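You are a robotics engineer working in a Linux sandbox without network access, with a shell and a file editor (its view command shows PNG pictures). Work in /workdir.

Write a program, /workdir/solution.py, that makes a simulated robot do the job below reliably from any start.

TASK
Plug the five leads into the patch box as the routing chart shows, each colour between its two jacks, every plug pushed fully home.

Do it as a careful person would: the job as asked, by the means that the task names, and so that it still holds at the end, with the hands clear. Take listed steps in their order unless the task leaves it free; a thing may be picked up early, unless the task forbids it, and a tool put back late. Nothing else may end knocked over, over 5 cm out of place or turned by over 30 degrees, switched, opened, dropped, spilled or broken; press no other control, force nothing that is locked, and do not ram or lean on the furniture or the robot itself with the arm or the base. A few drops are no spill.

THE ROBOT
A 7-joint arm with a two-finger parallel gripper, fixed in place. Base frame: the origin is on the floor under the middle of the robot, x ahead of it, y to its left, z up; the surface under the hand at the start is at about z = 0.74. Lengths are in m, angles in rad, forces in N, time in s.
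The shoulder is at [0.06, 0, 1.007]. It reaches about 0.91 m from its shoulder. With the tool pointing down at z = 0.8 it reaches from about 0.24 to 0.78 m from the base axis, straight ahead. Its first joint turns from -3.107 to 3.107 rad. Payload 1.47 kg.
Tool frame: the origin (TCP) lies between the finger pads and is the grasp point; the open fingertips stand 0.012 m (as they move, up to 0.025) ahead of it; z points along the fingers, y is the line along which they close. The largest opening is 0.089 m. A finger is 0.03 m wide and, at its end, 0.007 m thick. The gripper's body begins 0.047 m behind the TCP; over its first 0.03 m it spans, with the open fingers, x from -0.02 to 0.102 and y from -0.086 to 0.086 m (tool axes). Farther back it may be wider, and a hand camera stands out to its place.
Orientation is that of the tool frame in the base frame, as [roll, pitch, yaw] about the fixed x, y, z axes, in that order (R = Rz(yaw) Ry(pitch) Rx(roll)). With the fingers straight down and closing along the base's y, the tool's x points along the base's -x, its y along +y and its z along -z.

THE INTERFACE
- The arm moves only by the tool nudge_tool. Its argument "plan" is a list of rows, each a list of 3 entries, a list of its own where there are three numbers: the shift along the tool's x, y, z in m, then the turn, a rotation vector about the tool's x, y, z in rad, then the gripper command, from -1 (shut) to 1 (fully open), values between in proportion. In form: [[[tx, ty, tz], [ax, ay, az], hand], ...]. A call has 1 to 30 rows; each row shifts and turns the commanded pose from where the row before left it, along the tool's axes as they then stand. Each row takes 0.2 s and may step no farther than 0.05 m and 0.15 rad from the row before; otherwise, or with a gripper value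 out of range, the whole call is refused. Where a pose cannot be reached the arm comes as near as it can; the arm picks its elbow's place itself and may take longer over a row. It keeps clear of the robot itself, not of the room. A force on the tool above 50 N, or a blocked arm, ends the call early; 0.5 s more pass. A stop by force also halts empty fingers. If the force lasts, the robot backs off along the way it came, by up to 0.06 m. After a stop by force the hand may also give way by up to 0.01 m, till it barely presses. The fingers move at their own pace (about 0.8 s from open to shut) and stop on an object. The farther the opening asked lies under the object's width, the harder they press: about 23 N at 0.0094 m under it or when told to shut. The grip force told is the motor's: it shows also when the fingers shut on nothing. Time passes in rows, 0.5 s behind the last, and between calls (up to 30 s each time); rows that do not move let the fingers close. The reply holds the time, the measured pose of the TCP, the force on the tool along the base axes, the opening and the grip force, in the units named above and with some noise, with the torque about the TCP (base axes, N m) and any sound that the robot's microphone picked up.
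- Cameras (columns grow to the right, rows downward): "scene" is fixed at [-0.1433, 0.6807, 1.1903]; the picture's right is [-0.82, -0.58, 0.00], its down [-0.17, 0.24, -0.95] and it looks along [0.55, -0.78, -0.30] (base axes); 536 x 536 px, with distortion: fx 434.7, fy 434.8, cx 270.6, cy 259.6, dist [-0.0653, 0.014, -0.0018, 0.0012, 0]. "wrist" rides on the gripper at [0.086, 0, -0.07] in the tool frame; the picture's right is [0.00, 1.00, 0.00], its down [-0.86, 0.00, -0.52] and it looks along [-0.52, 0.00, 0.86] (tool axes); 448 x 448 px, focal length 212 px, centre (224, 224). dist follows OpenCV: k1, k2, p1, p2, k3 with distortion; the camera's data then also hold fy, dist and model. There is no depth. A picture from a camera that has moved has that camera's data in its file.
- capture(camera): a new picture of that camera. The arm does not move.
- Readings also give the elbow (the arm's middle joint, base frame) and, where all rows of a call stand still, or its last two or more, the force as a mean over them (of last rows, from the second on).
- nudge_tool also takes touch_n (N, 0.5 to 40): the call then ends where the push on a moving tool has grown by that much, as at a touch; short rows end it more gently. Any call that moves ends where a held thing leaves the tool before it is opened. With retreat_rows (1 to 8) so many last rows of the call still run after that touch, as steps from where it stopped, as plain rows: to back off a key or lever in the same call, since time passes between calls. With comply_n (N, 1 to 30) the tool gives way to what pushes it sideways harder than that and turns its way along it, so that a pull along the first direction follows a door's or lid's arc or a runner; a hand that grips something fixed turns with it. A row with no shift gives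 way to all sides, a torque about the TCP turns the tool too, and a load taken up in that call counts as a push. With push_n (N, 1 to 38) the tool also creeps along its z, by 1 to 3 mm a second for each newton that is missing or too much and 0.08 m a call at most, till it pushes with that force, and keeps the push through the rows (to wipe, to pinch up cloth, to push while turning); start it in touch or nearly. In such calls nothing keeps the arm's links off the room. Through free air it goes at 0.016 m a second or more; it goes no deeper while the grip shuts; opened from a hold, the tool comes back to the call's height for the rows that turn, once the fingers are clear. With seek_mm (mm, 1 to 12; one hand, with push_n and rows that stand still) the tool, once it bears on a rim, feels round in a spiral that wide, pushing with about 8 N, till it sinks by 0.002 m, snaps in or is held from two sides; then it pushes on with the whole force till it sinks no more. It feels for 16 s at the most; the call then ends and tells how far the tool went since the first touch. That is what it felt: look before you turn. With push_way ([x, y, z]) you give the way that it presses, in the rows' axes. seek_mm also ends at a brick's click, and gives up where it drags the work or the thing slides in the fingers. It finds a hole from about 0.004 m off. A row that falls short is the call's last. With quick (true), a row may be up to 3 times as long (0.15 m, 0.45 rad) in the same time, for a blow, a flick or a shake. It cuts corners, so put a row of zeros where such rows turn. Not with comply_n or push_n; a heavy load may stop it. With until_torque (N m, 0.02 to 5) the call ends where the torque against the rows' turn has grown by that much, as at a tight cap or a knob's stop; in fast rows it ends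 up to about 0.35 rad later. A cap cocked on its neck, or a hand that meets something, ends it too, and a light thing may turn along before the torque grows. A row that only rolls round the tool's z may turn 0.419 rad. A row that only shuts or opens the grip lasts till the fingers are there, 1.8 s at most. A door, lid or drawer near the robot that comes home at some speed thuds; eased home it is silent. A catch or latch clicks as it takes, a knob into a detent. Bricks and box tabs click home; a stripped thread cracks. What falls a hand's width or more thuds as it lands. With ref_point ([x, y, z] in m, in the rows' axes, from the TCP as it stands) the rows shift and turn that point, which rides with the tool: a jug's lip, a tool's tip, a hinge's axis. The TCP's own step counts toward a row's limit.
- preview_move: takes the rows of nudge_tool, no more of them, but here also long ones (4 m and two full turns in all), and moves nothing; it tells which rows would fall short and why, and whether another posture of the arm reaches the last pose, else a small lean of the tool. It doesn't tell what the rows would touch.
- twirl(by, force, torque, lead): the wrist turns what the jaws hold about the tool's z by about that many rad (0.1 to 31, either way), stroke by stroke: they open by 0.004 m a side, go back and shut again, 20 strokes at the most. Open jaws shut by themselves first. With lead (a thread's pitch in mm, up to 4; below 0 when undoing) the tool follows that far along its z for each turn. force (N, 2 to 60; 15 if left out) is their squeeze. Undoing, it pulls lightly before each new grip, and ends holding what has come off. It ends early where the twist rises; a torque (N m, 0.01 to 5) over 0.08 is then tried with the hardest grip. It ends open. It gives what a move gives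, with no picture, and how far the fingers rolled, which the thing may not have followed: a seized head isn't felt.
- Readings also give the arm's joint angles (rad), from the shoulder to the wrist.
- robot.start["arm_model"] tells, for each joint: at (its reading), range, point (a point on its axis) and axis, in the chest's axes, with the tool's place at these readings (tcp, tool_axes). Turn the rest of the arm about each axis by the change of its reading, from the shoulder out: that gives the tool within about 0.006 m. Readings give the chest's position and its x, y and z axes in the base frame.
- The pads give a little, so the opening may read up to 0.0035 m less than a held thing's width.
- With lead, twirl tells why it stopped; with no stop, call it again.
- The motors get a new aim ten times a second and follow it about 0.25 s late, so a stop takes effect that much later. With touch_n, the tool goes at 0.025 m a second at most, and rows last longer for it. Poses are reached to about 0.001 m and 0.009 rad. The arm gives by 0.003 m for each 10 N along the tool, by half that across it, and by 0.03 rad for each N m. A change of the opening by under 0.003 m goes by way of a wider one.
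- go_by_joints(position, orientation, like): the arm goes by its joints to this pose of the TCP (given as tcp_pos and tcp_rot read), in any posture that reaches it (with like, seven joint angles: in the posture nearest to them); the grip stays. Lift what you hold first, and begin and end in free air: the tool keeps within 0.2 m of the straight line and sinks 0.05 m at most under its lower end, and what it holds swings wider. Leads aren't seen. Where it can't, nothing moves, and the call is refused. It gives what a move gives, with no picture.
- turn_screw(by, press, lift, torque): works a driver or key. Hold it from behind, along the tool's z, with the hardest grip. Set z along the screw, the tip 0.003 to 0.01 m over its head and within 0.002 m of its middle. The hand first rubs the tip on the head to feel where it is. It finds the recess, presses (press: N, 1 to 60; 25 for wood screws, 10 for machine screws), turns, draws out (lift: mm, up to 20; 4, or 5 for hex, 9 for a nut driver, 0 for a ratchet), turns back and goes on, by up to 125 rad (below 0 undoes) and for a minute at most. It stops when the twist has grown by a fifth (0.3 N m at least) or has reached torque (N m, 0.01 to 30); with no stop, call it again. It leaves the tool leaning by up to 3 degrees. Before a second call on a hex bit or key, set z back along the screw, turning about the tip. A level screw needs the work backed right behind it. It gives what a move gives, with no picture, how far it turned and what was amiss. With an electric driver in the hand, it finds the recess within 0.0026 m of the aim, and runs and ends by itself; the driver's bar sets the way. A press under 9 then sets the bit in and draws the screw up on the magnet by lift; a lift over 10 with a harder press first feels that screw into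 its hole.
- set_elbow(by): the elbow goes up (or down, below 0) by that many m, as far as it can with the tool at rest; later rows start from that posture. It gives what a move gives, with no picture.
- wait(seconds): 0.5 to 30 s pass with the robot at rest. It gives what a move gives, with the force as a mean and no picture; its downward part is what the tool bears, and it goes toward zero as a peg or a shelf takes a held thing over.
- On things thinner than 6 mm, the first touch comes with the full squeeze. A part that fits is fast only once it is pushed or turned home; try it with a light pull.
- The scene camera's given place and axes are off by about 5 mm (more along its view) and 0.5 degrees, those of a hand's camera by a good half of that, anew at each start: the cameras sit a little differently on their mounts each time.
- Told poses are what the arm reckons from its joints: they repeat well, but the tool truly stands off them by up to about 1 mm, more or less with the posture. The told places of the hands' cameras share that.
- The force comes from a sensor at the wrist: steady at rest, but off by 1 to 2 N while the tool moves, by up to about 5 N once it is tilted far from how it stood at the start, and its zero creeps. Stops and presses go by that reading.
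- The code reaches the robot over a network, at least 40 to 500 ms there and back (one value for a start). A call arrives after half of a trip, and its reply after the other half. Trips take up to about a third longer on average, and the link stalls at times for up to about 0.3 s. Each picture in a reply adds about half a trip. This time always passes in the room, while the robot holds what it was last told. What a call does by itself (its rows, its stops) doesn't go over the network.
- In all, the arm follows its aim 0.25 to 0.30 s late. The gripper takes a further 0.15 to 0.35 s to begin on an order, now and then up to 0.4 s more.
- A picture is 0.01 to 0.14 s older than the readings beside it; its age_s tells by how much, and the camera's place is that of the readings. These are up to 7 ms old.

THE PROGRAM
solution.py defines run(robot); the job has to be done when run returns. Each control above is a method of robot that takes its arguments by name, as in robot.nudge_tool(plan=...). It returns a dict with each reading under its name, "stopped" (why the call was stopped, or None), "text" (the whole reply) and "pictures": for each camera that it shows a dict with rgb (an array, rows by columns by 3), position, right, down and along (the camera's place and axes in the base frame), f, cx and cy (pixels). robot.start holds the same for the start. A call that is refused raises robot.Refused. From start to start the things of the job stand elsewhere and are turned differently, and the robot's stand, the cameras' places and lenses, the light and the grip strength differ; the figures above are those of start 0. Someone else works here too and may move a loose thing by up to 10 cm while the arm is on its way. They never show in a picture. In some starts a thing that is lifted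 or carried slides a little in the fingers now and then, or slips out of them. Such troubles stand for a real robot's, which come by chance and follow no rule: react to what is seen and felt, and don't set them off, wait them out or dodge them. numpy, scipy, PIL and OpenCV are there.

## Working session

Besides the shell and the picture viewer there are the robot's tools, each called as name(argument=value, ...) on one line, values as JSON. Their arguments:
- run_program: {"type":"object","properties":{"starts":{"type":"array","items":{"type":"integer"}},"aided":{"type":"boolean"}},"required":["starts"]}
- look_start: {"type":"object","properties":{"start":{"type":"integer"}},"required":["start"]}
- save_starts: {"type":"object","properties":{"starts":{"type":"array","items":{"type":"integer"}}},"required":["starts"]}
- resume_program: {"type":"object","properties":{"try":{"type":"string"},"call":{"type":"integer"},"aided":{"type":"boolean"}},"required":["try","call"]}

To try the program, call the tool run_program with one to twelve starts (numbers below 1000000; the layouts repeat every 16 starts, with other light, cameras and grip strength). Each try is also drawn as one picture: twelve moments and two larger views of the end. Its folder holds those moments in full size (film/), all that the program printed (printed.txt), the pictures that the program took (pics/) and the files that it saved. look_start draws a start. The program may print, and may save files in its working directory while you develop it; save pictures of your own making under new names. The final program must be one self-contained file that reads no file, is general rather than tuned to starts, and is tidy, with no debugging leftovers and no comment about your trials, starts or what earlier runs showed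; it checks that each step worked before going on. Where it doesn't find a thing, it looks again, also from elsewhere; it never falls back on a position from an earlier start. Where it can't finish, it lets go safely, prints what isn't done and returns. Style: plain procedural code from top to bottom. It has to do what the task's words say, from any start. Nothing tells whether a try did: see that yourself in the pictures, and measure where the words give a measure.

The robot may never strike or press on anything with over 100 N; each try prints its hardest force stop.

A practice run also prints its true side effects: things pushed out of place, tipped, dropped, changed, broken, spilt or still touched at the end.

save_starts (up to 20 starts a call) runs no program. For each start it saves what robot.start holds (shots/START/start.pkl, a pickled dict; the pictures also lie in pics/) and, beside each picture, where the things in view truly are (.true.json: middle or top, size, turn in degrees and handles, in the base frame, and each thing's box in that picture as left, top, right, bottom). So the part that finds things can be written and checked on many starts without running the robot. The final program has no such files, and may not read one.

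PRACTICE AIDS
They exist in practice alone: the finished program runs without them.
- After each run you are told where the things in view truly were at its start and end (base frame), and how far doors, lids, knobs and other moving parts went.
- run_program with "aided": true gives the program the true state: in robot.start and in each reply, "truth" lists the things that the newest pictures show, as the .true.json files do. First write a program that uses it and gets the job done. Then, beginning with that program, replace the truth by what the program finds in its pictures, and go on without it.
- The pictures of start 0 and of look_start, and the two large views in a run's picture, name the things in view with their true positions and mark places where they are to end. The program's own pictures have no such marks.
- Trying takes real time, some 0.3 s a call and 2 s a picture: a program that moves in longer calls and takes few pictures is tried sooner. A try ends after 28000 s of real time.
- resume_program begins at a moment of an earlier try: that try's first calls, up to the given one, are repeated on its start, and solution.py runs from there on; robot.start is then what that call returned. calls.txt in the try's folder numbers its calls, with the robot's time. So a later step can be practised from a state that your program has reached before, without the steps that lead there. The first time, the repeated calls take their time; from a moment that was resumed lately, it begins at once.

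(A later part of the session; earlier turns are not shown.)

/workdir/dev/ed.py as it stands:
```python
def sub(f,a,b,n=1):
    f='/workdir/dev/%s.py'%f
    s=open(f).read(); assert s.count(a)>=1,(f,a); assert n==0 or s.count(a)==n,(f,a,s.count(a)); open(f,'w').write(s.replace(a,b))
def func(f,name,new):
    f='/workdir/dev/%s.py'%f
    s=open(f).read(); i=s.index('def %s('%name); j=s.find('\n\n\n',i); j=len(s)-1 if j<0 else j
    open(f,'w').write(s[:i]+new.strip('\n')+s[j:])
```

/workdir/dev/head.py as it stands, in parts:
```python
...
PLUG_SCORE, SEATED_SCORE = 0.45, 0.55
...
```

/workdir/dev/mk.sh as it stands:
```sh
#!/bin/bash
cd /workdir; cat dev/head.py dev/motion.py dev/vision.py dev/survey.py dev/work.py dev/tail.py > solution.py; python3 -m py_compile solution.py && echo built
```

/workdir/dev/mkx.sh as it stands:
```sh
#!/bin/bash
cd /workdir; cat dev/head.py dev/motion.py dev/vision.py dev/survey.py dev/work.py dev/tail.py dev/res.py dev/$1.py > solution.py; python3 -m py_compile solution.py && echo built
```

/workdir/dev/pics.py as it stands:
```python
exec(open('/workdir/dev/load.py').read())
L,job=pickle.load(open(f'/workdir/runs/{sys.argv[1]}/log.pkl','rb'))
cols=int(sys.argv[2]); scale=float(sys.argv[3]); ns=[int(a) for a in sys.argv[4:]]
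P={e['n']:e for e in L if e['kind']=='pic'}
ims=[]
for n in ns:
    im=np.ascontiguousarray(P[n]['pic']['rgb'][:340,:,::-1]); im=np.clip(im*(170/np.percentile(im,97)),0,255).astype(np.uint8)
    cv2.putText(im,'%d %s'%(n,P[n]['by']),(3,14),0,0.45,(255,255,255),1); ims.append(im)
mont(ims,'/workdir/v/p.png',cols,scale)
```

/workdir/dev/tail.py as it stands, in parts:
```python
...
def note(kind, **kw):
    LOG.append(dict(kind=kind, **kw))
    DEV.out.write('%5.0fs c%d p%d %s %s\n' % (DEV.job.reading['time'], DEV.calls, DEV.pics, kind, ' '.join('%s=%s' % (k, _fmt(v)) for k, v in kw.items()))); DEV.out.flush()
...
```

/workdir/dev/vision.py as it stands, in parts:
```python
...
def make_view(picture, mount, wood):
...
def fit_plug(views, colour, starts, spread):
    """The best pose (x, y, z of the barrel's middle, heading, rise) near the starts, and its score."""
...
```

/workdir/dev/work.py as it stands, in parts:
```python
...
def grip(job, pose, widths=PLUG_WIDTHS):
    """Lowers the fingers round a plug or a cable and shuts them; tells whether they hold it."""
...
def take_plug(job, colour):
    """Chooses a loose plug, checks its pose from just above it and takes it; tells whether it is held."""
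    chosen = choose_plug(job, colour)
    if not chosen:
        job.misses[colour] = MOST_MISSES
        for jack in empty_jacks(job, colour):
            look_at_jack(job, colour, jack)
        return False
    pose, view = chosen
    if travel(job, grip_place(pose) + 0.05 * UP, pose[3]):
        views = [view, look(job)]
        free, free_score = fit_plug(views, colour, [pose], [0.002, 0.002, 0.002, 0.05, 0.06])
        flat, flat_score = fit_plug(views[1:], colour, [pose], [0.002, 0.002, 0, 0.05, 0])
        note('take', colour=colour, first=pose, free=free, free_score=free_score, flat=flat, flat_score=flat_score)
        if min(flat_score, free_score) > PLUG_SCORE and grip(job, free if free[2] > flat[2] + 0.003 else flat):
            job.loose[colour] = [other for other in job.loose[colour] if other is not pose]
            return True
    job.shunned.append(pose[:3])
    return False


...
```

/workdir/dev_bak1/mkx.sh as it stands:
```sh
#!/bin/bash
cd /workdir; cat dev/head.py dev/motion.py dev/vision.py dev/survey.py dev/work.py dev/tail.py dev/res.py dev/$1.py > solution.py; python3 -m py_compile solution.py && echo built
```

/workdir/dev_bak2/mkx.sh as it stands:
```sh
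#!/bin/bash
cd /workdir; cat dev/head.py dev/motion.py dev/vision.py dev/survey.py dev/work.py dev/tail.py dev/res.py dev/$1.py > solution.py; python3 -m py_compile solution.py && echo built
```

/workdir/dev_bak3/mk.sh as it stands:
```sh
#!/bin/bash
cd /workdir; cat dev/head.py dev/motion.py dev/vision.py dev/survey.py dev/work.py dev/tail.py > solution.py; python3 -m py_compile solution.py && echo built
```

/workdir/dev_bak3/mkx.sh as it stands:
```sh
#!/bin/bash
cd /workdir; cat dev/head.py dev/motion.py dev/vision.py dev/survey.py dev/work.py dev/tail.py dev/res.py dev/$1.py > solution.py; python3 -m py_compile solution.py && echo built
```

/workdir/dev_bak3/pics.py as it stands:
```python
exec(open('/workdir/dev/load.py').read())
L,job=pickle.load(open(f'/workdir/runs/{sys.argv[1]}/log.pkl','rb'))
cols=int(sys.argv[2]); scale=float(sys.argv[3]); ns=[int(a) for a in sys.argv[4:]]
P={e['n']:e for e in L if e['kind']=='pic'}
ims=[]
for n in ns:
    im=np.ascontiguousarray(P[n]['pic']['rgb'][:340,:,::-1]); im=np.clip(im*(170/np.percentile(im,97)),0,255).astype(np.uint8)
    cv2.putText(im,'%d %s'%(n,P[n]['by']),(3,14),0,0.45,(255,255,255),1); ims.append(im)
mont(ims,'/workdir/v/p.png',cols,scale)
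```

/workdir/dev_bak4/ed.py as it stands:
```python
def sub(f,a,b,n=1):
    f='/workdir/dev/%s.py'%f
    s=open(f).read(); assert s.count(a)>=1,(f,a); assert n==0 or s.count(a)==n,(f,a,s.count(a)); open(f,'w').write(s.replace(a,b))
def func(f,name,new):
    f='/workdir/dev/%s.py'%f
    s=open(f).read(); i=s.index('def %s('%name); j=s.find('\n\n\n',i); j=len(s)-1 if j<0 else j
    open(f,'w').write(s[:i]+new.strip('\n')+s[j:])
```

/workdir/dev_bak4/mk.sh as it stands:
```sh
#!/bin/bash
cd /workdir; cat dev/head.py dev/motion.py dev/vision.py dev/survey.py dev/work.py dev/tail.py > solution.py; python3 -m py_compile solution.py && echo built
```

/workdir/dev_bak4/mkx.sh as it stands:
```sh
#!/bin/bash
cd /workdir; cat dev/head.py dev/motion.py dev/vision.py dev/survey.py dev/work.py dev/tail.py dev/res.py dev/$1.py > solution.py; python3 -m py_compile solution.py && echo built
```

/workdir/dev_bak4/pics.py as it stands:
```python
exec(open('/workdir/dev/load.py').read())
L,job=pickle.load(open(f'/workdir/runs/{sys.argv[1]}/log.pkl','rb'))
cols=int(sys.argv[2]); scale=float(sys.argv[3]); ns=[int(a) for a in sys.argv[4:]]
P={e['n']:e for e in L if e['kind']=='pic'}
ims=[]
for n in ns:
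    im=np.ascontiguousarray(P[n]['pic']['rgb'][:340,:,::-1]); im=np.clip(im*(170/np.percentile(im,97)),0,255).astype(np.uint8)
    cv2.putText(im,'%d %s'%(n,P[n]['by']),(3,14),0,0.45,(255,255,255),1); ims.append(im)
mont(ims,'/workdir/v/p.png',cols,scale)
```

resume_program(try="035_start379", call=331, aided=true)

```text
start 379: the program ran to its end; ended at 1495 s after 268 calls; force stops 0; side effects: none; picture: runs/038_start379/film.png
truly, at the start (base frame, m): blue lead middle [0.594, -0.309, 0.743]; blue plug middle [0.556, -0.179, 0.746], turned -180.0 degrees; blue plug middle [0.616, -0.156, 0.747], turned 20.0 degrees; orange lead middle [0.349, -0.33, 0.742]; orange plug middle [0.327, -0.188, 0.746], turned -167.0 degrees; orange plug middle [0.367, -0.188, 0.746], turned -134.0 degrees; green lead middle [0.631, -0.22, 0.743]; green plug middle [0.688, -0.086, 0.746], turned 146.0 degrees; green plug middle [0.722, -0.11, 0.746], turned 152.0 degrees; red lead middle [0.279, -0.177, 0.734]; red plug middle [0.33, -0.044, 0.746], turned 149.0 degrees; red plug middle [0.364, -0.064, 0.746], turned 149.0 degrees; yellow lead middle [0.462, -0.271, 0.742]; yellow plug middle [0.425, -0.132, 0.746], turned -168.0 degrees; yellow plug middle [0.465, -0.128, 0.746], turned -138.0 degrees
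truly, at the end (base frame, m): blue lead middle [0.359, 0.172, 0.775]; blue plug middle [0.424, 0.166, 0.766], turned -93.0 degrees; blue plug middle [0.507, 0.259, 0.818], turned -91.0 degrees; orange lead middle [0.344, 0.206, 0.766]; orange plug middle [0.427, 0.261, 0.766], turned -95.0 degrees; orange plug middle [0.506, 0.211, 0.818], turned -93.0 degrees; green lead middle [0.422, 0.098, 0.796]; green plug middle [0.504, 0.163, 0.818], turned -89.0 degrees; green plug middle [0.422, 0.069, 0.766], turned -91.0 degrees; red lead middle [0.379, 0.224, 0.779]; red plug middle [0.426, 0.213, 0.766], turned 89.0 degrees; red plug middle [0.503, 0.116, 0.818], turned -93.0 degrees; yellow lead middle [0.332, -0.012, 0.779]; yellow plug middle [0.421, 0.021, 0.766], turned -92.0 degrees; yellow plug middle [0.5, -0.028, 0.818], turned -91.0 degrees; patch box middle [0.534, 0.115, 0.792], turned -91.0 degrees
All five leads are plugged in.
```

```bash
cd /workdir && python3 dev/brief.py 038_start379 | cut -c1-260; python3 dev/pics.py 038_start379 4 1 16 17 18 19 20 21 22 23; echo "025_start299 272 green" > dev/x1.txt
```

```text
== 038_start379 end 1483s c265 p64 seeks 2 All five leads are plugged in.

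853s c7 p3 green,(0,4) EFFORT1 EFFORT1 EFFORT2 EFFORT2 seatNONE seatNONE
      c35 p15 FAILED step=green
904s c35 p15 green,(0,4)
      c39 p16 CABLE colour=green GRIP a0.0 w3.2
      c46 p17 PUTDOWN pose=[0.45, -0.26, 0.7464, 3.6652, 0.0]
      c54 p17 FAILED step=green
959s c54 p17 green,(0,4) take0.64 spot[-0.06,0.26] r0.093 box5+6 HAND2/-5 push1 8.0 p2(4.5 s0 15N) p2(4.4 s0 17N) p2(3.4 s0 17N) p2(-0.2 s0 10N) p2(-1.4 s0 18N) p2(-2.0 s0 19N) p2(-3.1 s0 20N) p2(-4.4 s0 20N) p2(-5.9 s0 20N)
      c95 p23 NOSNAP jack=(0, 4) seat2.0 seatNONE seatNONE seat1.5
      c116 p31 UNPLUG jack=(0, 4)
      c121 p31 REPUSH gap=0.0015 push1 8.0 p2(1.1 s0 7N) p2(-1.0 s0 14N) p2(-2.5 s0 14N) p2(-4.1 s0 14N) p2(-5.1 s0 16N) p2(-5.6 s0 18N) p2(-5.9 s0 20N)
      c130 p31 NOSNAP jack=(0, 4) seatNONE
      c135 p32 FAILED step=green
1161s c135 p32 green,(0,4) take0.96 spot[-0.09,0.27] r0.074 box4+6 h-2/-0 push1 26.8 seek 4.8 p2(1.6 s0 9N) p2(-1.0 s1 13N) p2(-1.7 s1 16N) seat-2.0
1278s c173 p39 yellow,(1,6) take0.96 box4+4 h-1/0 push1 16.3 seek 0.2 p2(-0.0 s1 10N) p2(-1.5 s1 14N) p2(-2.0 s1 16N) seat-0.5
1353s c205 p46 green,(1,2) take0.96 box3+9 h-0/0 push1 11.2 p2(1.0 s0 9N) p2(-1.0 s1 14N) p2(-1.1 s1 16N) p2(-1.5 s1 18N) seat-1.5
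1433s c238 p53 inspect,(9,9) seat-0.5 seat-1.5 seat-0.5 seat-1.0 seat-1.0 seat-1.5 seat-0.5 seat-1.5 seat-1.0 seat-1.5
```

View /workdir/v/p.png

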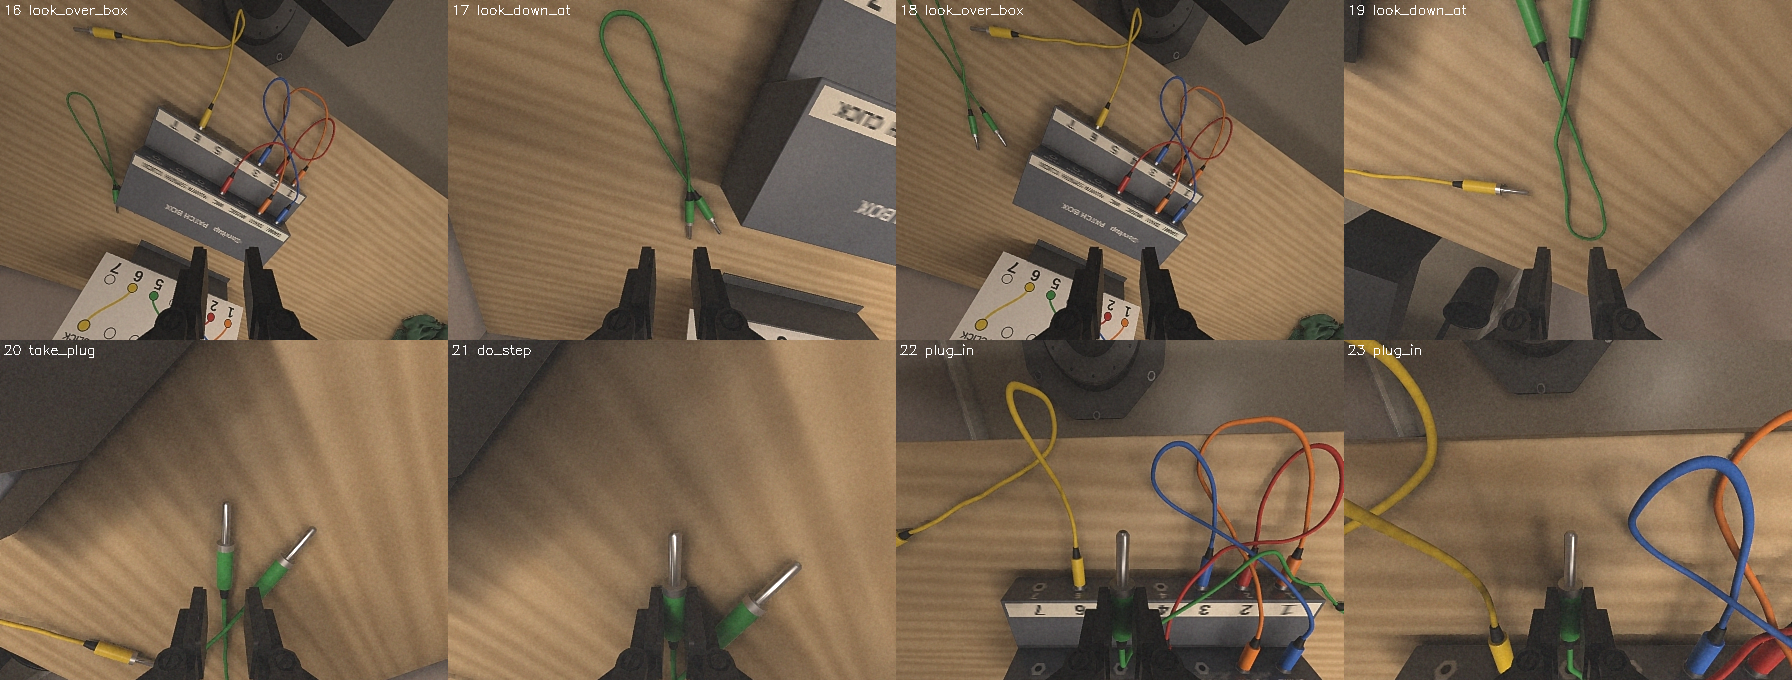

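```bash
cd /workdir && cat > /tmp/flip.py <<'E'
import pickle,glob,sys,numpy as np
src=''.join(open(f'/workdir/dev/{n}.py').read() for n in('head','motion','vision'))
exec(src)
rows=[]
for d in sorted(glob.glob('/workdir/runs/02[5-9]*')+glob.glob('/workdir/runs/03*')):
    try: L,job=pickle.load(open(d+'/log.pkl','rb'))
    except Exception as e: continue
    pic=None
    for e in L:
        if e['kind']=='pic': pic=e
        if e['kind']=='take':
            v=make_view(pic['pic'],pic['mount'],pic['wood'])
            _,back=fit_plug([v],e['colour'],[e['flat']+[0,0,0,np.pi,0]],[0.002,0.002,0,0.05,0])
            rows.append((e['flat_score']-back,e['flat_score'],back,e['free_score'],d.split('/')[-1],pic['n'],e['colour']))
rows.sort()
print(len(rows))
for r in rows[:25]: print('%.2f flat %.2f back %.2f free %.2f'%r[:4],*r[4:])
print(np.percentile([r[0] for r in rows],[1,5,25,50,75]))
E
python3 /tmp/flip.py
```

```text
505
-0.43 flat 0.51 back 0.94 free 0.54 029_start355 40 red
-0.30 flat 0.64 back 0.94 free 0.68 038_start379 20 green
-0.16 flat 0.64 back 0.80 free 0.65 026_start331 153 green
0.03 flat 0.24 back 0.21 free 0.35 028_start350 68 yellow
0.15 flat 0.71 back 0.56 free 0.81 030_start360 47 blue
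0.18 flat 0.72 back 0.54 free 0.82 025_start296 47 blue
0.23 flat 0.85 back 0.62 free 0.88 029_start356 47 blue
0.23 flat 0.74 back 0.51 free 0.84 030_start366 160 blue
0.24 flat 0.86 back 0.62 free 0.86 035_start376 77 blue
0.25 flat 0.52 back 0.27 free 0.73 026_start321 119 orange
0.25 flat 0.85 back 0.60 free 0.88 028_start342 47 blue
0.25 flat 0.86 back 0.61 free 0.87 025_start299 47 blue
0.25 flat 0.85 back 0.60 free 0.88 028_start347 47 blue
0.25 flat 0.85 back 0.59 free 0.85 025_start297 47 blue
0.26 flat 0.86 back 0.60 free 0.87 028_start349 47 blue
0.26 flat 0.88 back 0.62 free 0.90 030_start361 47 blue
0.26 flat 0.78 back 0.52 free 0.85 026_start333 64 blue
0.27 flat 0.86 back 0.59 free 0.89 029_start355 54 blue
0.27 flat 0.90 back 0.63 free 0.92 026_start331 113 blue
0.27 flat 0.89 back 0.62 free 0.89 030_start363 47 blue
0.27 flat 0.88 back 0.61 free 0.90 035_start382 144 blue
0.27 flat 0.74 back 0.46 free 0.84 035_start382 139 blue
0.28 flat 0.89 back 0.61 free 0.90 026_start321 108 blue
0.28 flat 0.90 back 0.63 free 0.91 029_start359 47 blue
0.28 flat 0.90 back 0.62 free 0.90 025_start297 75 yellow
[0.18086557 0.27836559 0.31763554 0.37281311 0.38661134]
```

```bash
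cd /workdir && python3 - <<'E'
exec(open('dev/ed.py').read())
sub('work','''        note('take', colour=colour, first=pose, free=free, free_score=free_score, flat=flat, flat_score=flat_score)
        if min(flat_score, free_score) > PLUG_SCORE and grip(job, free if free[2] > flat[2] + 0.003 else flat):
''','''        _, reversed_score = fit_plug(views[1:], colour, [pose + [0, 0, 0, np.pi, 0]], [0.002, 0.002, 0, 0.05, 0])
        sure = min(flat_score, free_score) > PLUG_SCORE and flat_score > reversed_score
        note('take', colour=colour, first=pose, free=free, free_score=free_score, flat=flat, flat_score=flat_score)
        if not sure: note('UNSURE', reversed_score=reversed_score)  # dev
        if sure and grip(job, free if free[2] > flat[2] + 0.003 else flat):
''')
E
python3 dev/brief.py 029_start355 q | cut -c1-250; python3 dev/pics.py 029_start355 4 1 37 38 39 40 41 42 43 44
```

```text
== 029_start355 end 1143s c445 p97 seeks 2 All five leads are plugged in.
450s c176 p37 red,(1,3) take0.51 box8+4 h1/-3 push1 18.6 seek 3.4 p2(2.6 s0 15N) p2(2.5 s0 18N) p2(2.4 s0 20N) p2(2.4 s0 22N)
      c202 p43 NOSNAP jack=(1, 3) spot[-0.09,0.29] r0.068
      c203 p43 PUTDOWN pose=[0.32, 0.455, 0.7462, 1.5515, 0.0]
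      c211 p43 FAILED step=red
560s c211 p43 red,(1,3)
      c217 p45 CLEAR shares=((orange, 0.0000)) take0.88 box8+4 HAND1/-7 push1 15.7 p2(2.3 s0 9N) p2(-0.3 s1 13N) p2(-0.3 s1 18N) seat-1.0
```

View /workdir/v/p.png

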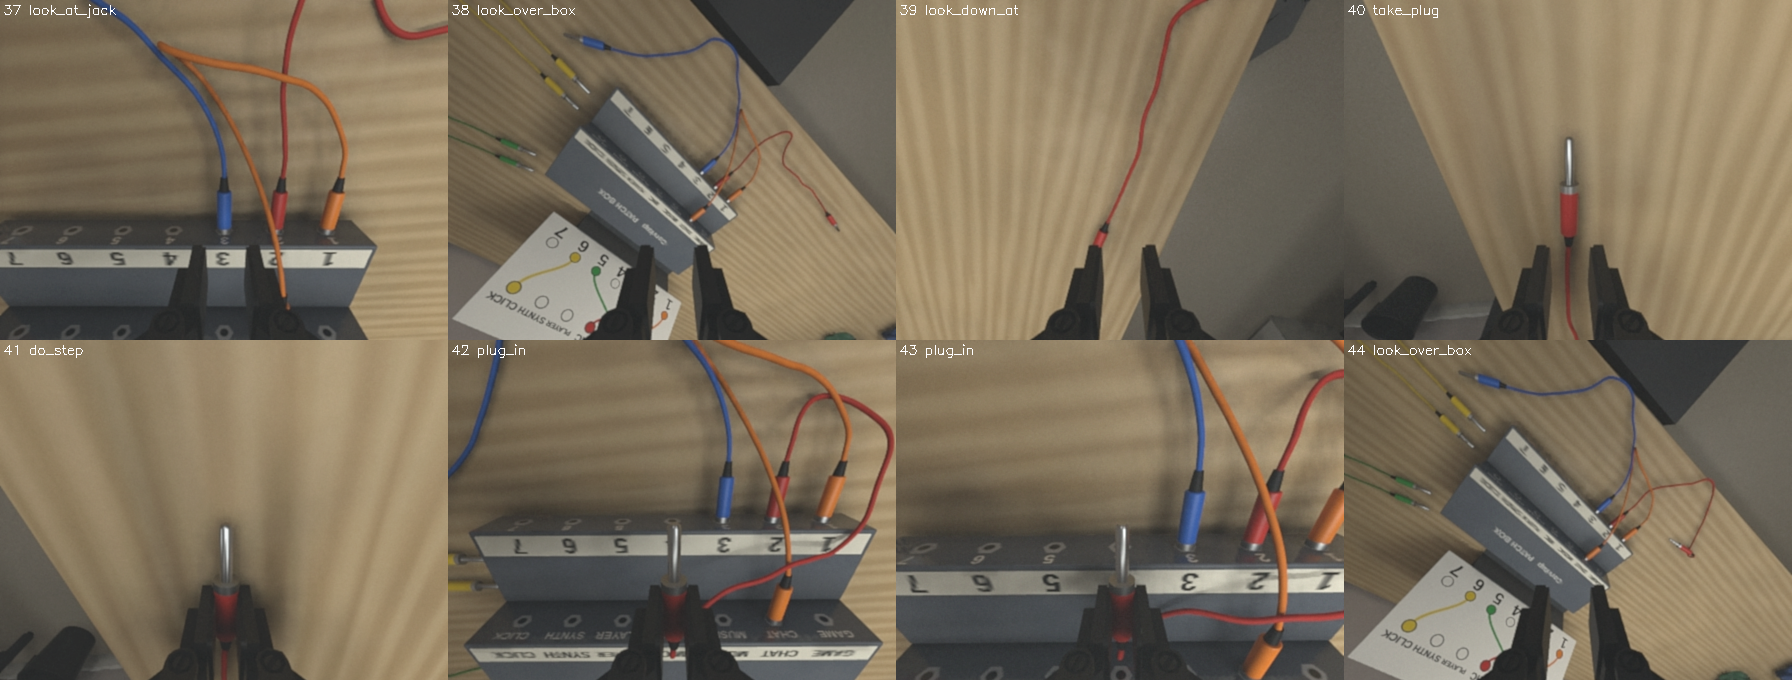

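```bash
cd /workdir && echo "035_start379 331 green" > dev/x1.txt && bash dev/mkx.sh x1
```

```text
built
```

resume_program(try="035_start379", call=331, aided=true)

```text
start 379: the program ran to its end; ended at 1298 s after 191 calls; force stops 0; side effects: none; picture: runs/039_start379/film.png
truly, at the start (base frame, m): blue lead middle [0.594, -0.309, 0.743]; blue plug middle [0.556, -0.179, 0.746], turned -180.0 degrees; blue plug middle [0.616, -0.156, 0.747], turned 20.0 degrees; orange lead middle [0.349, -0.33, 0.742]; orange plug middle [0.327, -0.188, 0.746], turned -167.0 degrees; orange plug middle [0.367, -0.188, 0.746], turned -134.0 degrees; green lead middle [0.631, -0.22, 0.743]; green plug middle [0.688, -0.086, 0.746], turned 146.0 degrees; green plug middle [0.722, -0.11, 0.746], turned 152.0 degrees; red lead middle [0.279, -0.177, 0.734]; red plug middle [0.33, -0.044, 0.746], turned 149.0 degrees; red plug middle [0.364, -0.064, 0.746], turned 149.0 degrees; yellow lead middle [0.462, -0.271, 0.742]; yellow plug middle [0.425, -0.132, 0.746], turned -168.0 degrees; yellow plug middle [0.465, -0.128, 0.746], turned -138.0 degrees
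truly, at the end (base frame, m): blue lead middle [0.359, 0.171, 0.775]; blue plug middle [0.424, 0.165, 0.766], turned -92.0 degrees; blue plug middle [0.507, 0.259, 0.818], turned -91.0 degrees; orange lead middle [0.343, 0.204, 0.765]; orange plug middle [0.427, 0.261, 0.766], turned -97.0 degrees; orange plug middle [0.506, 0.211, 0.818], turned -92.0 degrees; green lead middle [0.335, 0.139, 0.769]; green plug middle [0.504, 0.163, 0.818], turned -90.0 degrees; green plug middle [0.422, 0.069, 0.766], turned 88.0 degrees; red lead middle [0.365, 0.206, 0.775]; red plug middle [0.426, 0.213, 0.766], turned 89.0 degrees; red plug middle [0.503, 0.116, 0.818], turned -93.0 degrees; yellow lead middle [0.331, -0.013, 0.779]; yellow plug middle [0.421, 0.021, 0.766], turned -92.0 degrees; yellow plug middle [0.5, -0.028, 0.818], turned -91.0 degrees; patch box middle [0.534, 0.115, 0.792], turned -91.0 degrees
All five leads are plugged in.
```

```bash
cd /workdir && python3 dev/brief.py 039_start379 | cut -c1-260; bash dev/mk.sh
```

```text
== 039_start379 end 1286s c188 p50 seeks 1 All five leads are plugged in.

851s c6 p3 green,(0,4) EFFORT1 EFFORT1 EFFORT2 EFFORT2 seatNONE seatNONE
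      c36 p14 FAILED step=green
910s c36 p14 green,(0,4)
      c40 p15 CABLE colour=green GRIP a0.0 w3.2
      c46 p16 PUTDOWN pose=[0.45, -0.26, 0.7464, 0.5236, 0.0]
      c54 p16 FAILED step=green
963s c54 p16 green,(0,4) EFFORT1 take0.98 spot[-0.06,0.26] r0.093 box4+6 HAND-3/4 push1 19.7 seek 3.2 p2(1.5 s0 6N) p2(-2.0 s1 11N) p2(-2.4 s1 15N) p2(-2.6 s1 17N) seat-1.5
1098s c99 p25 yellow,(1,6) take0.97 box4+3 h-0/2 push1 11.2 p2(1.1 s1 9N) p2(-0.5 s1 16N) seat-1.0
1167s c128 p32 green,(1,2) take0.94 box2+9 HAND2/-4 push1 14.7 p2(3.1 s0 13N) p2(1.0 s0 13N) p2(-1.0 s0 13N) p2(-3.4 s1 15N) p2(-3.6 s1 17N) seat-1.0
1241s c161 p39 inspect,(9,9) seat-1.0 seat-1.5 seat-1.0 seat-0.5 seat-2.0 seat-2.0 seat-0.5 seat-1.5 seat-0.5 seat-1.0
built
```

run_program(starts=[384,385,386,387,388,389,390,391,392,395,397,398], aided=true)

```text
start 384: the program ran to its end; ended at 1053 s after 425 calls; force stops 0; side effects: none; picture: runs/040_start384/film.png
truly, at the start (base frame, m): blue lead middle [0.479, -0.317, 0.742]; blue plug middle [0.47, -0.171, 0.746], turned -6.0 degrees; blue plug middle [0.509, -0.179, 0.746], turned 174.0 degrees; orange lead middle [0.301, -0.177, 0.743]; orange plug middle [0.278, -0.046, 0.746], turned -158.0 degrees; orange plug middle [0.316, -0.033, 0.746], turned -148.0 degrees; green lead middle [0.586, -0.329, 0.745]; green plug middle [0.588, -0.188, 0.746], turned 177.0 degrees; green plug middle [0.633, -0.197, 0.746], turned 155.0 degrees; red lead middle [0.334, -0.296, 0.742]; red plug middle [0.322, -0.153, 0.747], turned -10.0 degrees; red plug middle [0.361, -0.155, 0.746], turned -157.0 degrees; yellow lead middle [0.41, -0.334, 0.742]; yellow plug middle [0.392, -0.191, 0.746], turned -169.0 degrees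; yellow plug middle [0.432, -0.192, 0.746], turned -136.0 degrees
truly, at the end (base frame, m): blue lead middle [0.323, 0.135, 0.782]; blue plug middle [0.391, 0.128, 0.766], turned -96.0 degrees; blue plug middle [0.476, 0.219, 0.818], turned -92.0 degrees; orange lead middle [0.326, 0.251, 0.769]; orange plug middle [0.396, 0.224, 0.766], turned -93.0 degrees; orange plug middle [0.473, 0.172, 0.818], turned -97.0 degrees; green lead middle [0.321, 0.124, 0.784]; green plug middle [0.385, 0.032, 0.766], turned 86.0 degrees; green plug middle [0.471, 0.124, 0.818], turned -94.0 degrees; red lead middle [0.318, 0.094, 0.777]; red plug middle [0.393, 0.176, 0.766], turned -115.0 degrees; red plug middle [0.468, 0.076, 0.818], turned -99.0 degrees; yellow lead middle [0.348, -0.055, 0.767]; yellow plug middle [0.383, -0.016, 0.766], turned -92.0 degrees; yellow plug middle [0.46, -0.068, 0.818], turned 86.0 degrees; patch box middle [0.499, 0.074, 0.792], turned -93.0 degrees
All five leads are plugged in.

start 385: the program ran to its end; ended at 1101 s after 404 calls; force stops 0; side effects: none; picture: runs/040_start385/film.png
truly, at the start (base frame, m): blue lead middle [0.592, -0.313, 0.742]; blue plug middle [0.572, -0.171, 0.746], turned -10.0 degrees; blue plug middle [0.612, -0.171, 0.746], turned -6.0 degrees; orange lead middle [0.312, -0.335, 0.742]; orange plug middle [0.328, -0.193, 0.746], turned 170.0 degrees; orange plug middle [0.366, -0.203, 0.746], turned -166.0 degrees; green lead middle [0.693, -0.291, 0.742]; green plug middle [0.69, -0.147, 0.746], turned -14.0 degrees; green plug middle [0.73, -0.152, 0.746], turned -178.0 degrees; red lead middle [0.395, -0.336, 0.742]; red plug middle [0.417, -0.194, 0.746], turned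 -23.0 degrees; red plug middle [0.455, -0.205, 0.746], turned -171.0 degrees; yellow lead middle [0.525, -0.301, 0.742]; yellow plug middle [0.502, -0.159, 0.746], turned -174.0 degrees; yellow plug middle [0.542, -0.158, 0.746], turned -143.0 degrees; patch box middle [0.588, 0.154, 0.792], turned -83.0 degrees
truly, at the end (base frame, m): blue lead middle [0.387, 0.262, 0.785]; blue plug middle [0.539, 0.293, 0.818], turned -84.0 degrees; blue plug middle [0.472, 0.187, 0.766], turned 107.0 degrees; orange lead middle [0.388, 0.21, 0.765]; orange plug middle [0.459, 0.283, 0.766], turned 101.0 degrees; orange plug middle [0.545, 0.245, 0.818], turned -85.0 degrees; green lead middle [0.415, 0.095, 0.773]; green plug middle [0.484, 0.092, 0.766], turned -81.0 degrees; green plug middle [0.551, 0.198, 0.818], turned -82.0 degrees; red lead middle [0.405, 0.214, 0.776]; red plug middle [0.466, 0.235, 0.766], turned 110.0 degrees; red plug middle [0.557, 0.15, 0.818], turned 110.0 degrees; yellow lead middle [0.412, -0.02, 0.769]; yellow plug middle [0.491, 0.045, 0.766], turned -94.0 degrees; yellow plug middle [0.576, 0.007, 0.818], turned -81.0 degrees; patch box middle [0.588, 0.154, 0.792], turned -83.0 degrees
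All five leads are plugged in.

start 386: the program ran to its end; ended at 956 s after 404 calls; force stops 0; side effects: none; picture: runs/040_start386/film.png
truly, at the start (base frame, m): blue lead middle [0.545, -0.397, 0.742]; blue plug middle [0.524, -0.258, 0.746], turned -1.0 degrees; blue plug middle [0.564, -0.256, 0.746], turned 0.0 degrees; orange lead middle [0.311, -0.297, 0.742]; orange plug middle [0.296, -0.155, 0.746], turned -177.0 degrees; orange plug middle [0.336, -0.156, 0.746], turned -147.0 degrees; green lead middle [0.672, -0.374, 0.742]; green plug middle [0.681, -0.231, 0.746], turned -19.0 degrees; green plug middle [0.72, -0.239, 0.746], turned 177.0 degrees; red lead middle [0.396, -0.373, 0.742]; red plug middle [0.374, -0.231, 0.746], turned -5.0 degrees; red plug middle [0.414, -0.23, 0.746], turned -153.0 degrees; yellow lead middle [0.483, -0.395, 0.742]; yellow plug middle [0.45, -0.255, 0.746], turned -166.0 degrees; yellow plug middle [0.49, -0.251, 0.746], turned -118.0 degrees
truly, at the end (base frame, m): blue lead middle [0.339, 0.151, 0.777]; blue plug middle [0.489, 0.18, 0.818], turned 101.0 degrees; blue plug middle [0.421, 0.075, 0.766], turned 102.0 degrees; orange lead middle [0.358, 0.083, 0.781]; orange plug middle [0.409, 0.17, 0.766], turned 99.0 degrees; orange plug middle [0.495, 0.132, 0.818], turned 99.0 degrees; green lead middle [0.363, -0.017, 0.776]; green plug middle [0.434, -0.021, 0.766], turned 98.0 degrees; green plug middle [0.501, 0.084, 0.818], turned -82.0 degrees; red lead middle [0.357, 0.024, 0.774]; red plug middle [0.415, 0.122, 0.766], turned -87.0 degrees; red plug middle [0.507, 0.037, 0.818], turned -86.0 degrees; yellow lead middle [0.361, -0.134, 0.769]; yellow plug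 middle [0.44, -0.068, 0.766], turned -85.0 degrees; yellow plug middle [0.525, -0.106, 0.818], turned -81.0 degrees; patch box middle [0.538, 0.041, 0.792], turned -83.0 degrees
All five leads are plugged in.

start 387: the program ran to its end; ended at 1015 s after 426 calls; force stops 0; side effects: none; picture: runs/040_start387/film.png
truly, at the start (base frame, m): blue lead middle [0.503, -0.25, 0.742]; blue plug middle [0.474, -0.109, 0.746], turned -5.0 degrees; blue plug middle [0.514, -0.107, 0.746], turned -3.0 degrees; orange lead middle [0.236, -0.296, 0.742]; orange plug middle [0.235, -0.152, 0.746], turned 174.0 degrees; orange plug middle [0.275, -0.158, 0.746], turned -25.0 degrees; green lead middle [0.64, -0.279, 0.742]; green plug middle [0.589, -0.145, 0.746], turned 6.0 degrees; green plug middle [0.628, -0.136, 0.746], turned -158.0 degrees; red lead middle [0.25, -0.184, 0.747]; red plug middle [0.265, -0.047, 0.746], turned 179.0 degrees; red plug middle [0.308, -0.053, 0.746], turned 154.0 degrees; yellow lead middle [0.394, -0.248, 0.742]; yellow plug middle [0.393, -0.105, 0.746], turned 178.0 degrees; yellow plug middle [0.433, -0.11, 0.746], turned -152.0 degrees; patch box middle [0.473, 0.145, 0.792], turned -97.0 degrees
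truly, at the end (base frame, m): blue lead middle [0.307, 0.224, 0.776]; blue plug middle [0.369, 0.207, 0.766], turned 85.0 degrees; blue plug middle [0.461, 0.292, 0.818], turned -97.0 degrees; orange lead middle [0.297, 0.288, 0.782]; orange plug middle [0.381, 0.302, 0.766], turned 85.0 degrees; orange plug middle [0.455, 0.244, 0.818], turned -96.0 degrees; green lead middle [0.288, 0.134, 0.777]; green plug middle [0.357, 0.111, 0.766], turned 83.0 degrees; green plug middle [0.449, 0.196, 0.818], turned -97.0 degrees; red lead middle [0.301, 0.249, 0.783]; red plug middle [0.375, 0.254, 0.766], turned 82.0 degrees; red plug middle [0.443, 0.149, 0.818], turned -98.0 degrees; yellow lead middle [0.328, 0.063, 0.788]; yellow plug middle [0.351, 0.064, 0.766], turned 83.0 degrees; yellow plug middle [0.425, 0.006, 0.818], turned 83.0 degrees; patch box middle [0.473, 0.145, 0.792], turned -97.0 degrees
All five leads are plugged in.

start 388: the program ran to its end; ended at 1087 s after 410 calls; force stops 0; side effects: none; picture: runs/040_start388/film.png
truly, at the start (base frame, m): blue lead middle [0.475, -0.242, 0.742]; blue plug middle [0.473, -0.098, 0.746], turned -16.0 degrees; blue plug middle [0.513, -0.104, 0.746], turned -14.0 degrees; orange lead middle [0.223, -0.15, 0.742]; orange plug middle [0.245, -0.008, 0.746], turned 168.0 degrees; orange plug middle [0.284, -0.02, 0.746], turned -162.0 degrees; green lead middle [0.563, -0.305, 0.742]; green plug middle [0.552, -0.165, 0.746], turned -11.0 degrees; green plug middle [0.592, -0.17, 0.746], turned 176.0 degrees; red lead middle [0.342, -0.261, 0.742]; red plug middle [0.315, -0.12, 0.746], turned -8.0 degrees; red plug middle [0.355, -0.118, 0.746], turned -151.0 degrees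; yellow lead middle [0.399, -0.252, 0.742]; yellow plug middle [0.389, -0.109, 0.746], turned -179.0 degrees; yellow plug middle [0.429, -0.112, 0.746], turned -169.0 degrees; patch box middle [0.499, 0.182, 0.792], turned -91.0 degrees
truly, at the end (base frame, m): blue lead middle [0.32, 0.237, 0.787]; blue plug middle [0.389, 0.232, 0.766], turned 95.0 degrees; blue plug middle [0.471, 0.326, 0.818], turned -91.0 degrees; orange lead middle [0.326, 0.255, 0.766]; orange plug middle [0.47, 0.278, 0.818], turned -101.0 degrees; orange plug middle [0.391, 0.328, 0.766], turned 97.0 degrees; green lead middle [0.321, 0.149, 0.779]; green plug middle [0.387, 0.136, 0.766], turned -93.0 degrees; green plug middle [0.469, 0.23, 0.818], turned 88.0 degrees; red lead middle [0.317, 0.195, 0.783]; red plug middle [0.39, 0.28, 0.766], turned -95.0 degrees; red plug middle [0.468, 0.182, 0.818], turned -98.0 degrees; yellow lead middle [0.332, 0.048, 0.775]; yellow plug middle [0.386, 0.088, 0.766], turned -94.0 degrees; yellow plug middle [0.465, 0.038, 0.818], turned -91.0 degrees; patch box middle [0.499, 0.182, 0.792], turned -91.0 degrees
All five leads are plugged in.

start 389: the program ran to its end; ended at 1086 s after 461 calls; force stops 0; side effects: none; picture: runs/040_start389/film.png
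truly, at the start (base frame, m): blue lead middle [0.531, -0.371, 0.742]; blue plug middle [0.519, -0.228, 0.746], turned -13.0 degrees; blue plug middle [0.559, -0.23, 0.746], turned -12.0 degrees; orange lead middle [0.301, -0.294, 0.742]; orange plug middle [0.275, -0.153, 0.746], turned -173.0 degrees; orange plug middle [0.315, -0.151, 0.746], turned -143.0 degrees; green lead middle [0.762, -0.339, 0.742]; green plug middle [0.709, -0.206, 0.746], turned 7.0 degrees; green plug middle [0.747, -0.197, 0.746], turned -157.0 degrees; red lead middle [0.369, -0.346, 0.742]; red plug middle [0.356, -0.203, 0.746], turned -10.0 degrees; red plug middle [0.396, -0.205, 0.746], turned -154.0 degrees; yellow lead middle [0.461, -0.405, 0.743]; yellow plug middle [0.441, -0.265, 0.746], turned 174.0 degrees; yellow plug middle [0.481, -0.271, 0.746], turned 178.0 degrees
truly, at the end (base frame, m): blue lead middle [0.282, 0.149, 0.772]; blue plug middle [0.37, 0.08, 0.766], turned -82.0 degrees; blue plug middle [0.43, 0.19, 0.818], turned -80.0 degrees; orange lead middle [0.3, 0.201, 0.764]; orange plug middle [0.351, 0.174, 0.766], turned -81.0 degrees; orange plug middle [0.439, 0.143, 0.818], turned 96.0 degrees; green lead middle [0.303, 0.06, 0.77]; green plug middle [0.389, -0.014, 0.766], turned -79.0 degrees; green plug middle [0.449, 0.096, 0.818], turned -81.0 degrees; red lead middle [0.305, 0.113, 0.773]; red plug middle [0.361, 0.127, 0.766], turned -79.0 degrees; red plug middle [0.458, 0.049, 0.818], turned 95.0 degrees; yellow lead middle [0.327, -0.12, 0.775]; yellow plug middle [0.398, -0.061, 0.766], turned -80.0 degrees; yellow plug middle [0.486, -0.093, 0.818], turned -79.0 degrees; patch box middle [0.488, 0.055, 0.792], turned -79.0 degrees
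All five leads are plugged in.

start 390: the program ran to its end; ended at 928 s after 405 calls; force stops 0; side effects: none; picture: runs/040_start390/film.png
truly, at the start (base frame, m): blue lead middle [0.558, -0.281, 0.742]; blue plug middle [0.524, -0.141, 0.746], turned -3.0 degrees; blue plug middle [0.563, -0.137, 0.746], turned 0.0 degrees; orange lead middle [0.344, -0.191, 0.744]; orange plug middle [0.282, -0.065, 0.746], turned -153.0 degrees; orange plug middle [0.319, -0.048, 0.746], turned -153.0 degrees; green lead middle [0.646, -0.29, 0.742]; green plug middle [0.652, -0.147, 0.746], turned -17.0 degrees; green plug middle [0.691, -0.154, 0.746], turned 179.0 degrees; red lead middle [0.39, -0.278, 0.742]; red plug middle [0.372, -0.135, 0.746], turned -8.0 degrees; red plug middle [0.412, -0.136, 0.746], turned -140.0 degrees; yellow lead middle [0.46, -0.275, 0.742]; yellow plug middle [0.442, -0.133, 0.746], turned -172.0 degrees; yellow plug middle [0.482, -0.134, 0.746], turned -139.0 degrees
truly, at the end (base frame, m): blue lead middle [0.353, 0.156, 0.79]; blue plug middle [0.404, 0.171, 0.766], turned 98.0 degrees; blue plug middle [0.475, 0.273, 0.818], turned -85.0 degrees; orange lead middle [0.329, 0.287, 0.767]; orange plug middle [0.479, 0.226, 0.818], turned 97.0 degrees; orange plug middle [0.395, 0.266, 0.766], turned 101.0 degrees; green lead middle [0.36, 0.074, 0.781]; green plug middle [0.413, 0.075, 0.766], turned -118.0 degrees; green plug middle [0.484, 0.178, 0.818], turned -84.0 degrees; red lead middle [0.325, 0.144, 0.773]; red plug middle [0.4, 0.218, 0.766], turned 100.0 degrees; red plug middle [0.488, 0.13, 0.818], turned 97.0 degrees; yellow lead middle [0.334, -0.03, 0.77]; yellow plug middle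 [0.417, 0.027, 0.766], turned 100.0 degrees; yellow plug middle [0.501, -0.013, 0.818], turned -82.0 degrees; patch box middle [0.519, 0.133, 0.792], turned -85.0 degrees
All five leads are plugged in.

start 391: the program ran to its end; ended at 995 s after 407 calls; force stops 0; side effects: none; picture: runs/040_start391/film.png
truly, at the start (base frame, m): blue lead middle [0.502, -0.392, 0.742]; blue plug middle [0.472, -0.251, 0.746], turned -5.0 degrees; blue plug middle [0.512, -0.249, 0.746], turned -15.0 degrees; orange lead middle [0.258, -0.342, 0.742]; orange plug middle [0.242, -0.2, 0.746], turned -177.0 degrees; orange plug middle [0.282, -0.201, 0.746], turned -146.0 degrees; green lead middle [0.599, -0.305, 0.742]; green plug middle [0.604, -0.162, 0.746], turned -17.0 degrees; green plug middle [0.643, -0.169, 0.746], turned 179.0 degrees; red lead middle [0.337, -0.377, 0.742]; red plug middle [0.321, -0.235, 0.746], turned -8.0 degrees; red plug middle [0.361, -0.236, 0.746], turned -156.0 degrees; yellow lead middle [0.41, -0.374, 0.742]; yellow plug middle [0.398, -0.231, 0.746], turned -178.0 degrees; yellow plug middle [0.438, -0.233, 0.746], turned -148.0 degrees
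truly, at the end (base frame, m): blue lead middle [0.247, 0.113, 0.776]; blue plug middle [0.328, 0.101, 0.766], turned 110.0 degrees; blue plug middle [0.392, 0.209, 0.818], turned -80.0 degrees; orange lead middle [0.277, 0.225, 0.768]; orange plug middle [0.399, 0.161, 0.818], turned 99.0 degrees; orange plug middle [0.313, 0.196, 0.766], turned 114.0 degrees; green lead middle [0.287, -0.002, 0.781]; green plug middle [0.343, 0.007, 0.766], turned 101.0 degrees; green plug middle [0.407, 0.114, 0.818], turned -81.0 degrees; red lead middle [0.291, 0.166, 0.774]; red plug middle [0.32, 0.149, 0.766], turned -81.0 degrees; red plug middle [0.415, 0.067, 0.818], turned -80.0 degrees; yellow lead middle [0.274, -0.107, 0.769]; yellow plug middle [0.351, -0.041, 0.766], turned -83.0 degrees; yellow plug middle [0.438, -0.076, 0.818], turned -79.0 degrees; patch box middle [0.445, 0.072, 0.792], turned -81.0 degrees
All five leads are plugged in.

start 392: the program ran to its end; ended at 1071 s after 449 calls; force stops 0; side effects: none; picture: runs/040_start392/film.png
truly, at the start (base frame, m): blue lead middle [0.496, -0.472, 0.742]; blue plug middle [0.472, -0.33, 0.746], turned -7.0 degrees; blue plug middle [0.512, -0.329, 0.746], turned -4.0 degrees; orange lead middle [0.221, -0.48, 0.742]; orange plug middle [0.216, -0.337, 0.746], turned 179.0 degrees; orange plug middle [0.255, -0.341, 0.746], turned -151.0 degrees; green lead middle [0.621, -0.435, 0.742]; green plug middle [0.643, -0.293, 0.746], turned -24.0 degrees; green plug middle [0.682, -0.305, 0.746], turned 172.0 degrees; red lead middle [0.34, -0.498, 0.742]; red plug middle [0.317, -0.356, 0.746], turned -5.0 degrees; red plug middle [0.357, -0.358, 0.746], turned -174.0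 degrees; yellow lead middle [0.418, -0.463, 0.742]; yellow plug middle [0.398, -0.321, 0.746], turned -175.0 degrees; yellow plug middle [0.438, -0.321, 0.746], turned -80.0 degrees
truly, at the end (base frame, m): blue lead middle [0.333, 0.143, 0.775]; blue plug middle [0.351, 0.029, 0.766], turned -117.0 degrees; blue plug middle [0.462, 0.086, 0.818], turned 66.0 degrees; orange lead middle [0.348, 0.155, 0.768]; orange plug middle [0.388, 0.117, 0.766], turned 72.0 degrees; orange plug middle [0.443, 0.042, 0.818], turned 72.0 degrees; green lead middle [0.273, 0.052, 0.768]; green plug middle [0.313, -0.059, 0.766], turned 71.0 degrees; green plug middle [0.424, -0.002, 0.818], turned -114.0 degrees; red lead middle [0.317, 0.096, 0.774]; red plug middle [0.369, 0.073, 0.766], turned -115.0 degrees; red plug middle [0.405, -0.047, 0.818], turned -103.0 degrees; yellow lead middle [0.234, -0.139, 0.771]; yellow plug middle [0.294, -0.104, 0.766], turned -115.0 degrees; yellow plug middle [0.349, -0.179, 0.818], turned -114.0 degrees; patch box middle [0.434, -0.059, 0.792], turned -113.0 degrees
All five leads are plugged in.

start 395: the program ran to its end; ended at 987 s after 433 calls; force stops 0; side effects: none; picture: runs/040_start395/film.png
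truly, at the start (base frame, m): blue lead middle [0.594, -0.309, 0.743]; blue plug middle [0.556, -0.179, 0.746], turned -180.0 degrees; blue plug middle [0.616, -0.156, 0.747], turned 20.0 degrees; orange lead middle [0.349, -0.33, 0.742]; orange plug middle [0.327, -0.188, 0.746], turned -167.0 degrees; orange plug middle [0.367, -0.188, 0.746], turned -134.0 degrees; green lead middle [0.631, -0.22, 0.743]; green plug middle [0.688, -0.086, 0.746], turned 146.0 degrees; green plug middle [0.722, -0.11, 0.746], turned 152.0 degrees; red lead middle [0.279, -0.177, 0.734]; red plug middle [0.33, -0.044, 0.746], turned 149.0 degrees; red plug middle [0.364, -0.064, 0.746], turned 149.0 degrees; yellow lead middle [0.462, -0.271, 0.742]; yellow plug middle [0.425, -0.132, 0.746], turned -168.0 degrees; yellow plug middle [0.465, -0.128, 0.746], turned -138.0 degrees; patch box middle [0.534, 0.115, 0.792], turned -91.0 degrees
truly, at the end (base frame, m): blue lead middle [0.363, 0.17, 0.772]; blue plug middle [0.424, 0.166, 0.766], turned -92.0 degrees; blue plug middle [0.507, 0.259, 0.818], turned -91.0 degrees; orange lead middle [0.352, 0.195, 0.764]; orange plug middle [0.506, 0.211, 0.818], turned 68.0 degrees; orange plug middle [0.427, 0.261, 0.766], turned -99.0 degrees; green lead middle [0.34, 0.155, 0.767]; green plug middle [0.504, 0.164, 0.818], turned -91.0 degrees; green plug middle [0.422, 0.069, 0.766], turned -90.0 degrees; red lead middle [0.363, 0.204, 0.772]; red plug middle [0.426, 0.213, 0.766], turned 89.0 degrees; red plug middle [0.503, 0.116, 0.818], turned 111.0 degrees; yellow lead middle [0.332, -0.014, 0.779]; yellow plug middle [0.421, 0.021, 0.766], turned -92.0 degrees; yellow plug middle [0.5, -0.028, 0.818], turned -91.0 degrees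; patch box middle [0.534, 0.115, 0.792], turned -91.0 degrees
All five leads are plugged in.

start 397: the program ran to its end; ended at 982 s after 411 calls; force stops 0; side effects: none; picture: runs/040_start397/film.png
truly, at the start (base frame, m): blue lead middle [0.491, -0.403, 0.742]; blue plug middle [0.471, -0.261, 0.746], turned -8.0 degrees; blue plug middle [0.511, -0.261, 0.746], turned -6.0 degrees; orange lead middle [0.292, -0.431, 0.744]; orange plug middle [0.222, -0.304, 0.746], turned -157.0 degrees; orange plug middle [0.258, -0.294, 0.746], turned -164.0 degrees; green lead middle [0.736, -0.388, 0.742]; green plug middle [0.648, -0.275, 0.746], turned 23.0 degrees; green plug middle [0.683, -0.255, 0.746], turned -141.0 degrees; red lead middle [0.301, -0.37, 0.747]; red plug middle [0.309, -0.232, 0.746], turned 178.0 degrees; red plug middle [0.345, -0.234, 0.746], turned 161.0 degrees; yellow lead middle [0.418, -0.413, 0.742]; yellow plug middle [0.398, -0.271, 0.746], turned -175.0 degrees; yellow plug middle [0.438, -0.271, 0.746], turned -80.0 degrees; patch box middle [0.436, 0.032, 0.792], turned -90.0 degrees
truly, at the end (base frame, m): blue lead middle [0.27, 0.08, 0.771]; blue plug middle [0.405, 0.176, 0.818], turned 89.0 degrees; blue plug middle [0.325, 0.08, 0.766], turned -86.0 degrees; orange lead middle [0.271, 0.098, 0.769]; orange plug middle [0.325, 0.176, 0.766], turned 113.0 degrees; orange plug middle [0.405, 0.128, 0.818], turned -89.0 degrees; green lead middle [0.298, -0.022, 0.786]; green plug middle [0.325, -0.016, 0.766], turned -90.0 degrees; green plug middle [0.405, 0.08, 0.818], turned 90.0 degrees; red lead middle [0.299, 0.142, 0.783]; red plug middle [0.405, 0.032, 0.818], turned 90.0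 degrees; red plug middle [0.325, 0.128, 0.766], turned 90.0 degrees; yellow lead middle [0.237, -0.108, 0.775]; yellow plug middle [0.325, -0.064, 0.766], turned 172.0 degrees; yellow plug middle [0.405, -0.112, 0.818], turned -90.0 degrees; patch box middle [0.436, 0.032, 0.792], turned -90.0 degrees
All five leads are plugged in.

start 398: the program ran to its end; ended at 940 s after 402 calls; force stops 0; side effects: none; picture: runs/040_start398/film.png
truly, at the start (base frame, m): blue lead middle [0.592, -0.282, 0.743]; blue plug middle [0.569, -0.139, 0.746], turned -177.0 degrees; blue plug middle [0.611, -0.139, 0.746], turned -173.0 degrees; orange lead middle [0.335, -0.256, 0.742]; orange plug middle [0.345, -0.113, 0.746], turned 173.0 degrees; orange plug middle [0.384, -0.122, 0.746], turned -157.0 degrees; green lead middle [0.647, -0.276, 0.744]; green plug middle [0.661, -0.134, 0.746], turned 173.0 degrees; green plug middle [0.698, -0.143, 0.746], turned 163.0 degrees; red lead middle [0.444, -0.263, 0.742]; red plug middle [0.424, -0.121, 0.746], turned -6.0 degrees; red plug middle [0.464, -0.121, 0.746], turned -144.0 degrees; yellow lead middle [0.518, -0.263, 0.742]; yellow plug middle [0.498, -0.121, 0.746], turned -175.0 degrees; yellow plug middle [0.538, -0.121, 0.746], turned -80.0 degrees
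truly, at the end (base frame, m): blue lead middle [0.341, 0.291, 0.775]; blue plug middle [0.49, 0.311, 0.818], turned 95.0 degrees; blue plug middle [0.419, 0.209, 0.766], turned 96.0 degrees; orange lead middle [0.334, 0.242, 0.765]; orange plug middle [0.411, 0.304, 0.766], turned 98.0 degrees; orange plug middle [0.495, 0.264, 0.818], turned -85.0 degrees; green lead middle [0.336, 0.176, 0.775]; green plug middle [0.499, 0.216, 0.818], turned 95.0 degrees; green plug middle [0.428, 0.113, 0.766], turned -84.0 degrees; red lead middle [0.354, 0.16, 0.772]; red plug middle [0.415, 0.256, 0.766], turned 97.0 degrees; red plug middle [0.503, 0.168, 0.818], turned 96.0 degrees; yellow lead middle [0.374, 0.033, 0.777]; yellow plug middle [0.432, 0.065, 0.766], turned -85.0 degrees; yellow plug middle [0.516, 0.025, 0.818], turned -85.0 degrees; patch box middle [0.534, 0.171, 0.792], turned -85.0 degrees
All five leads are plugged in.
```

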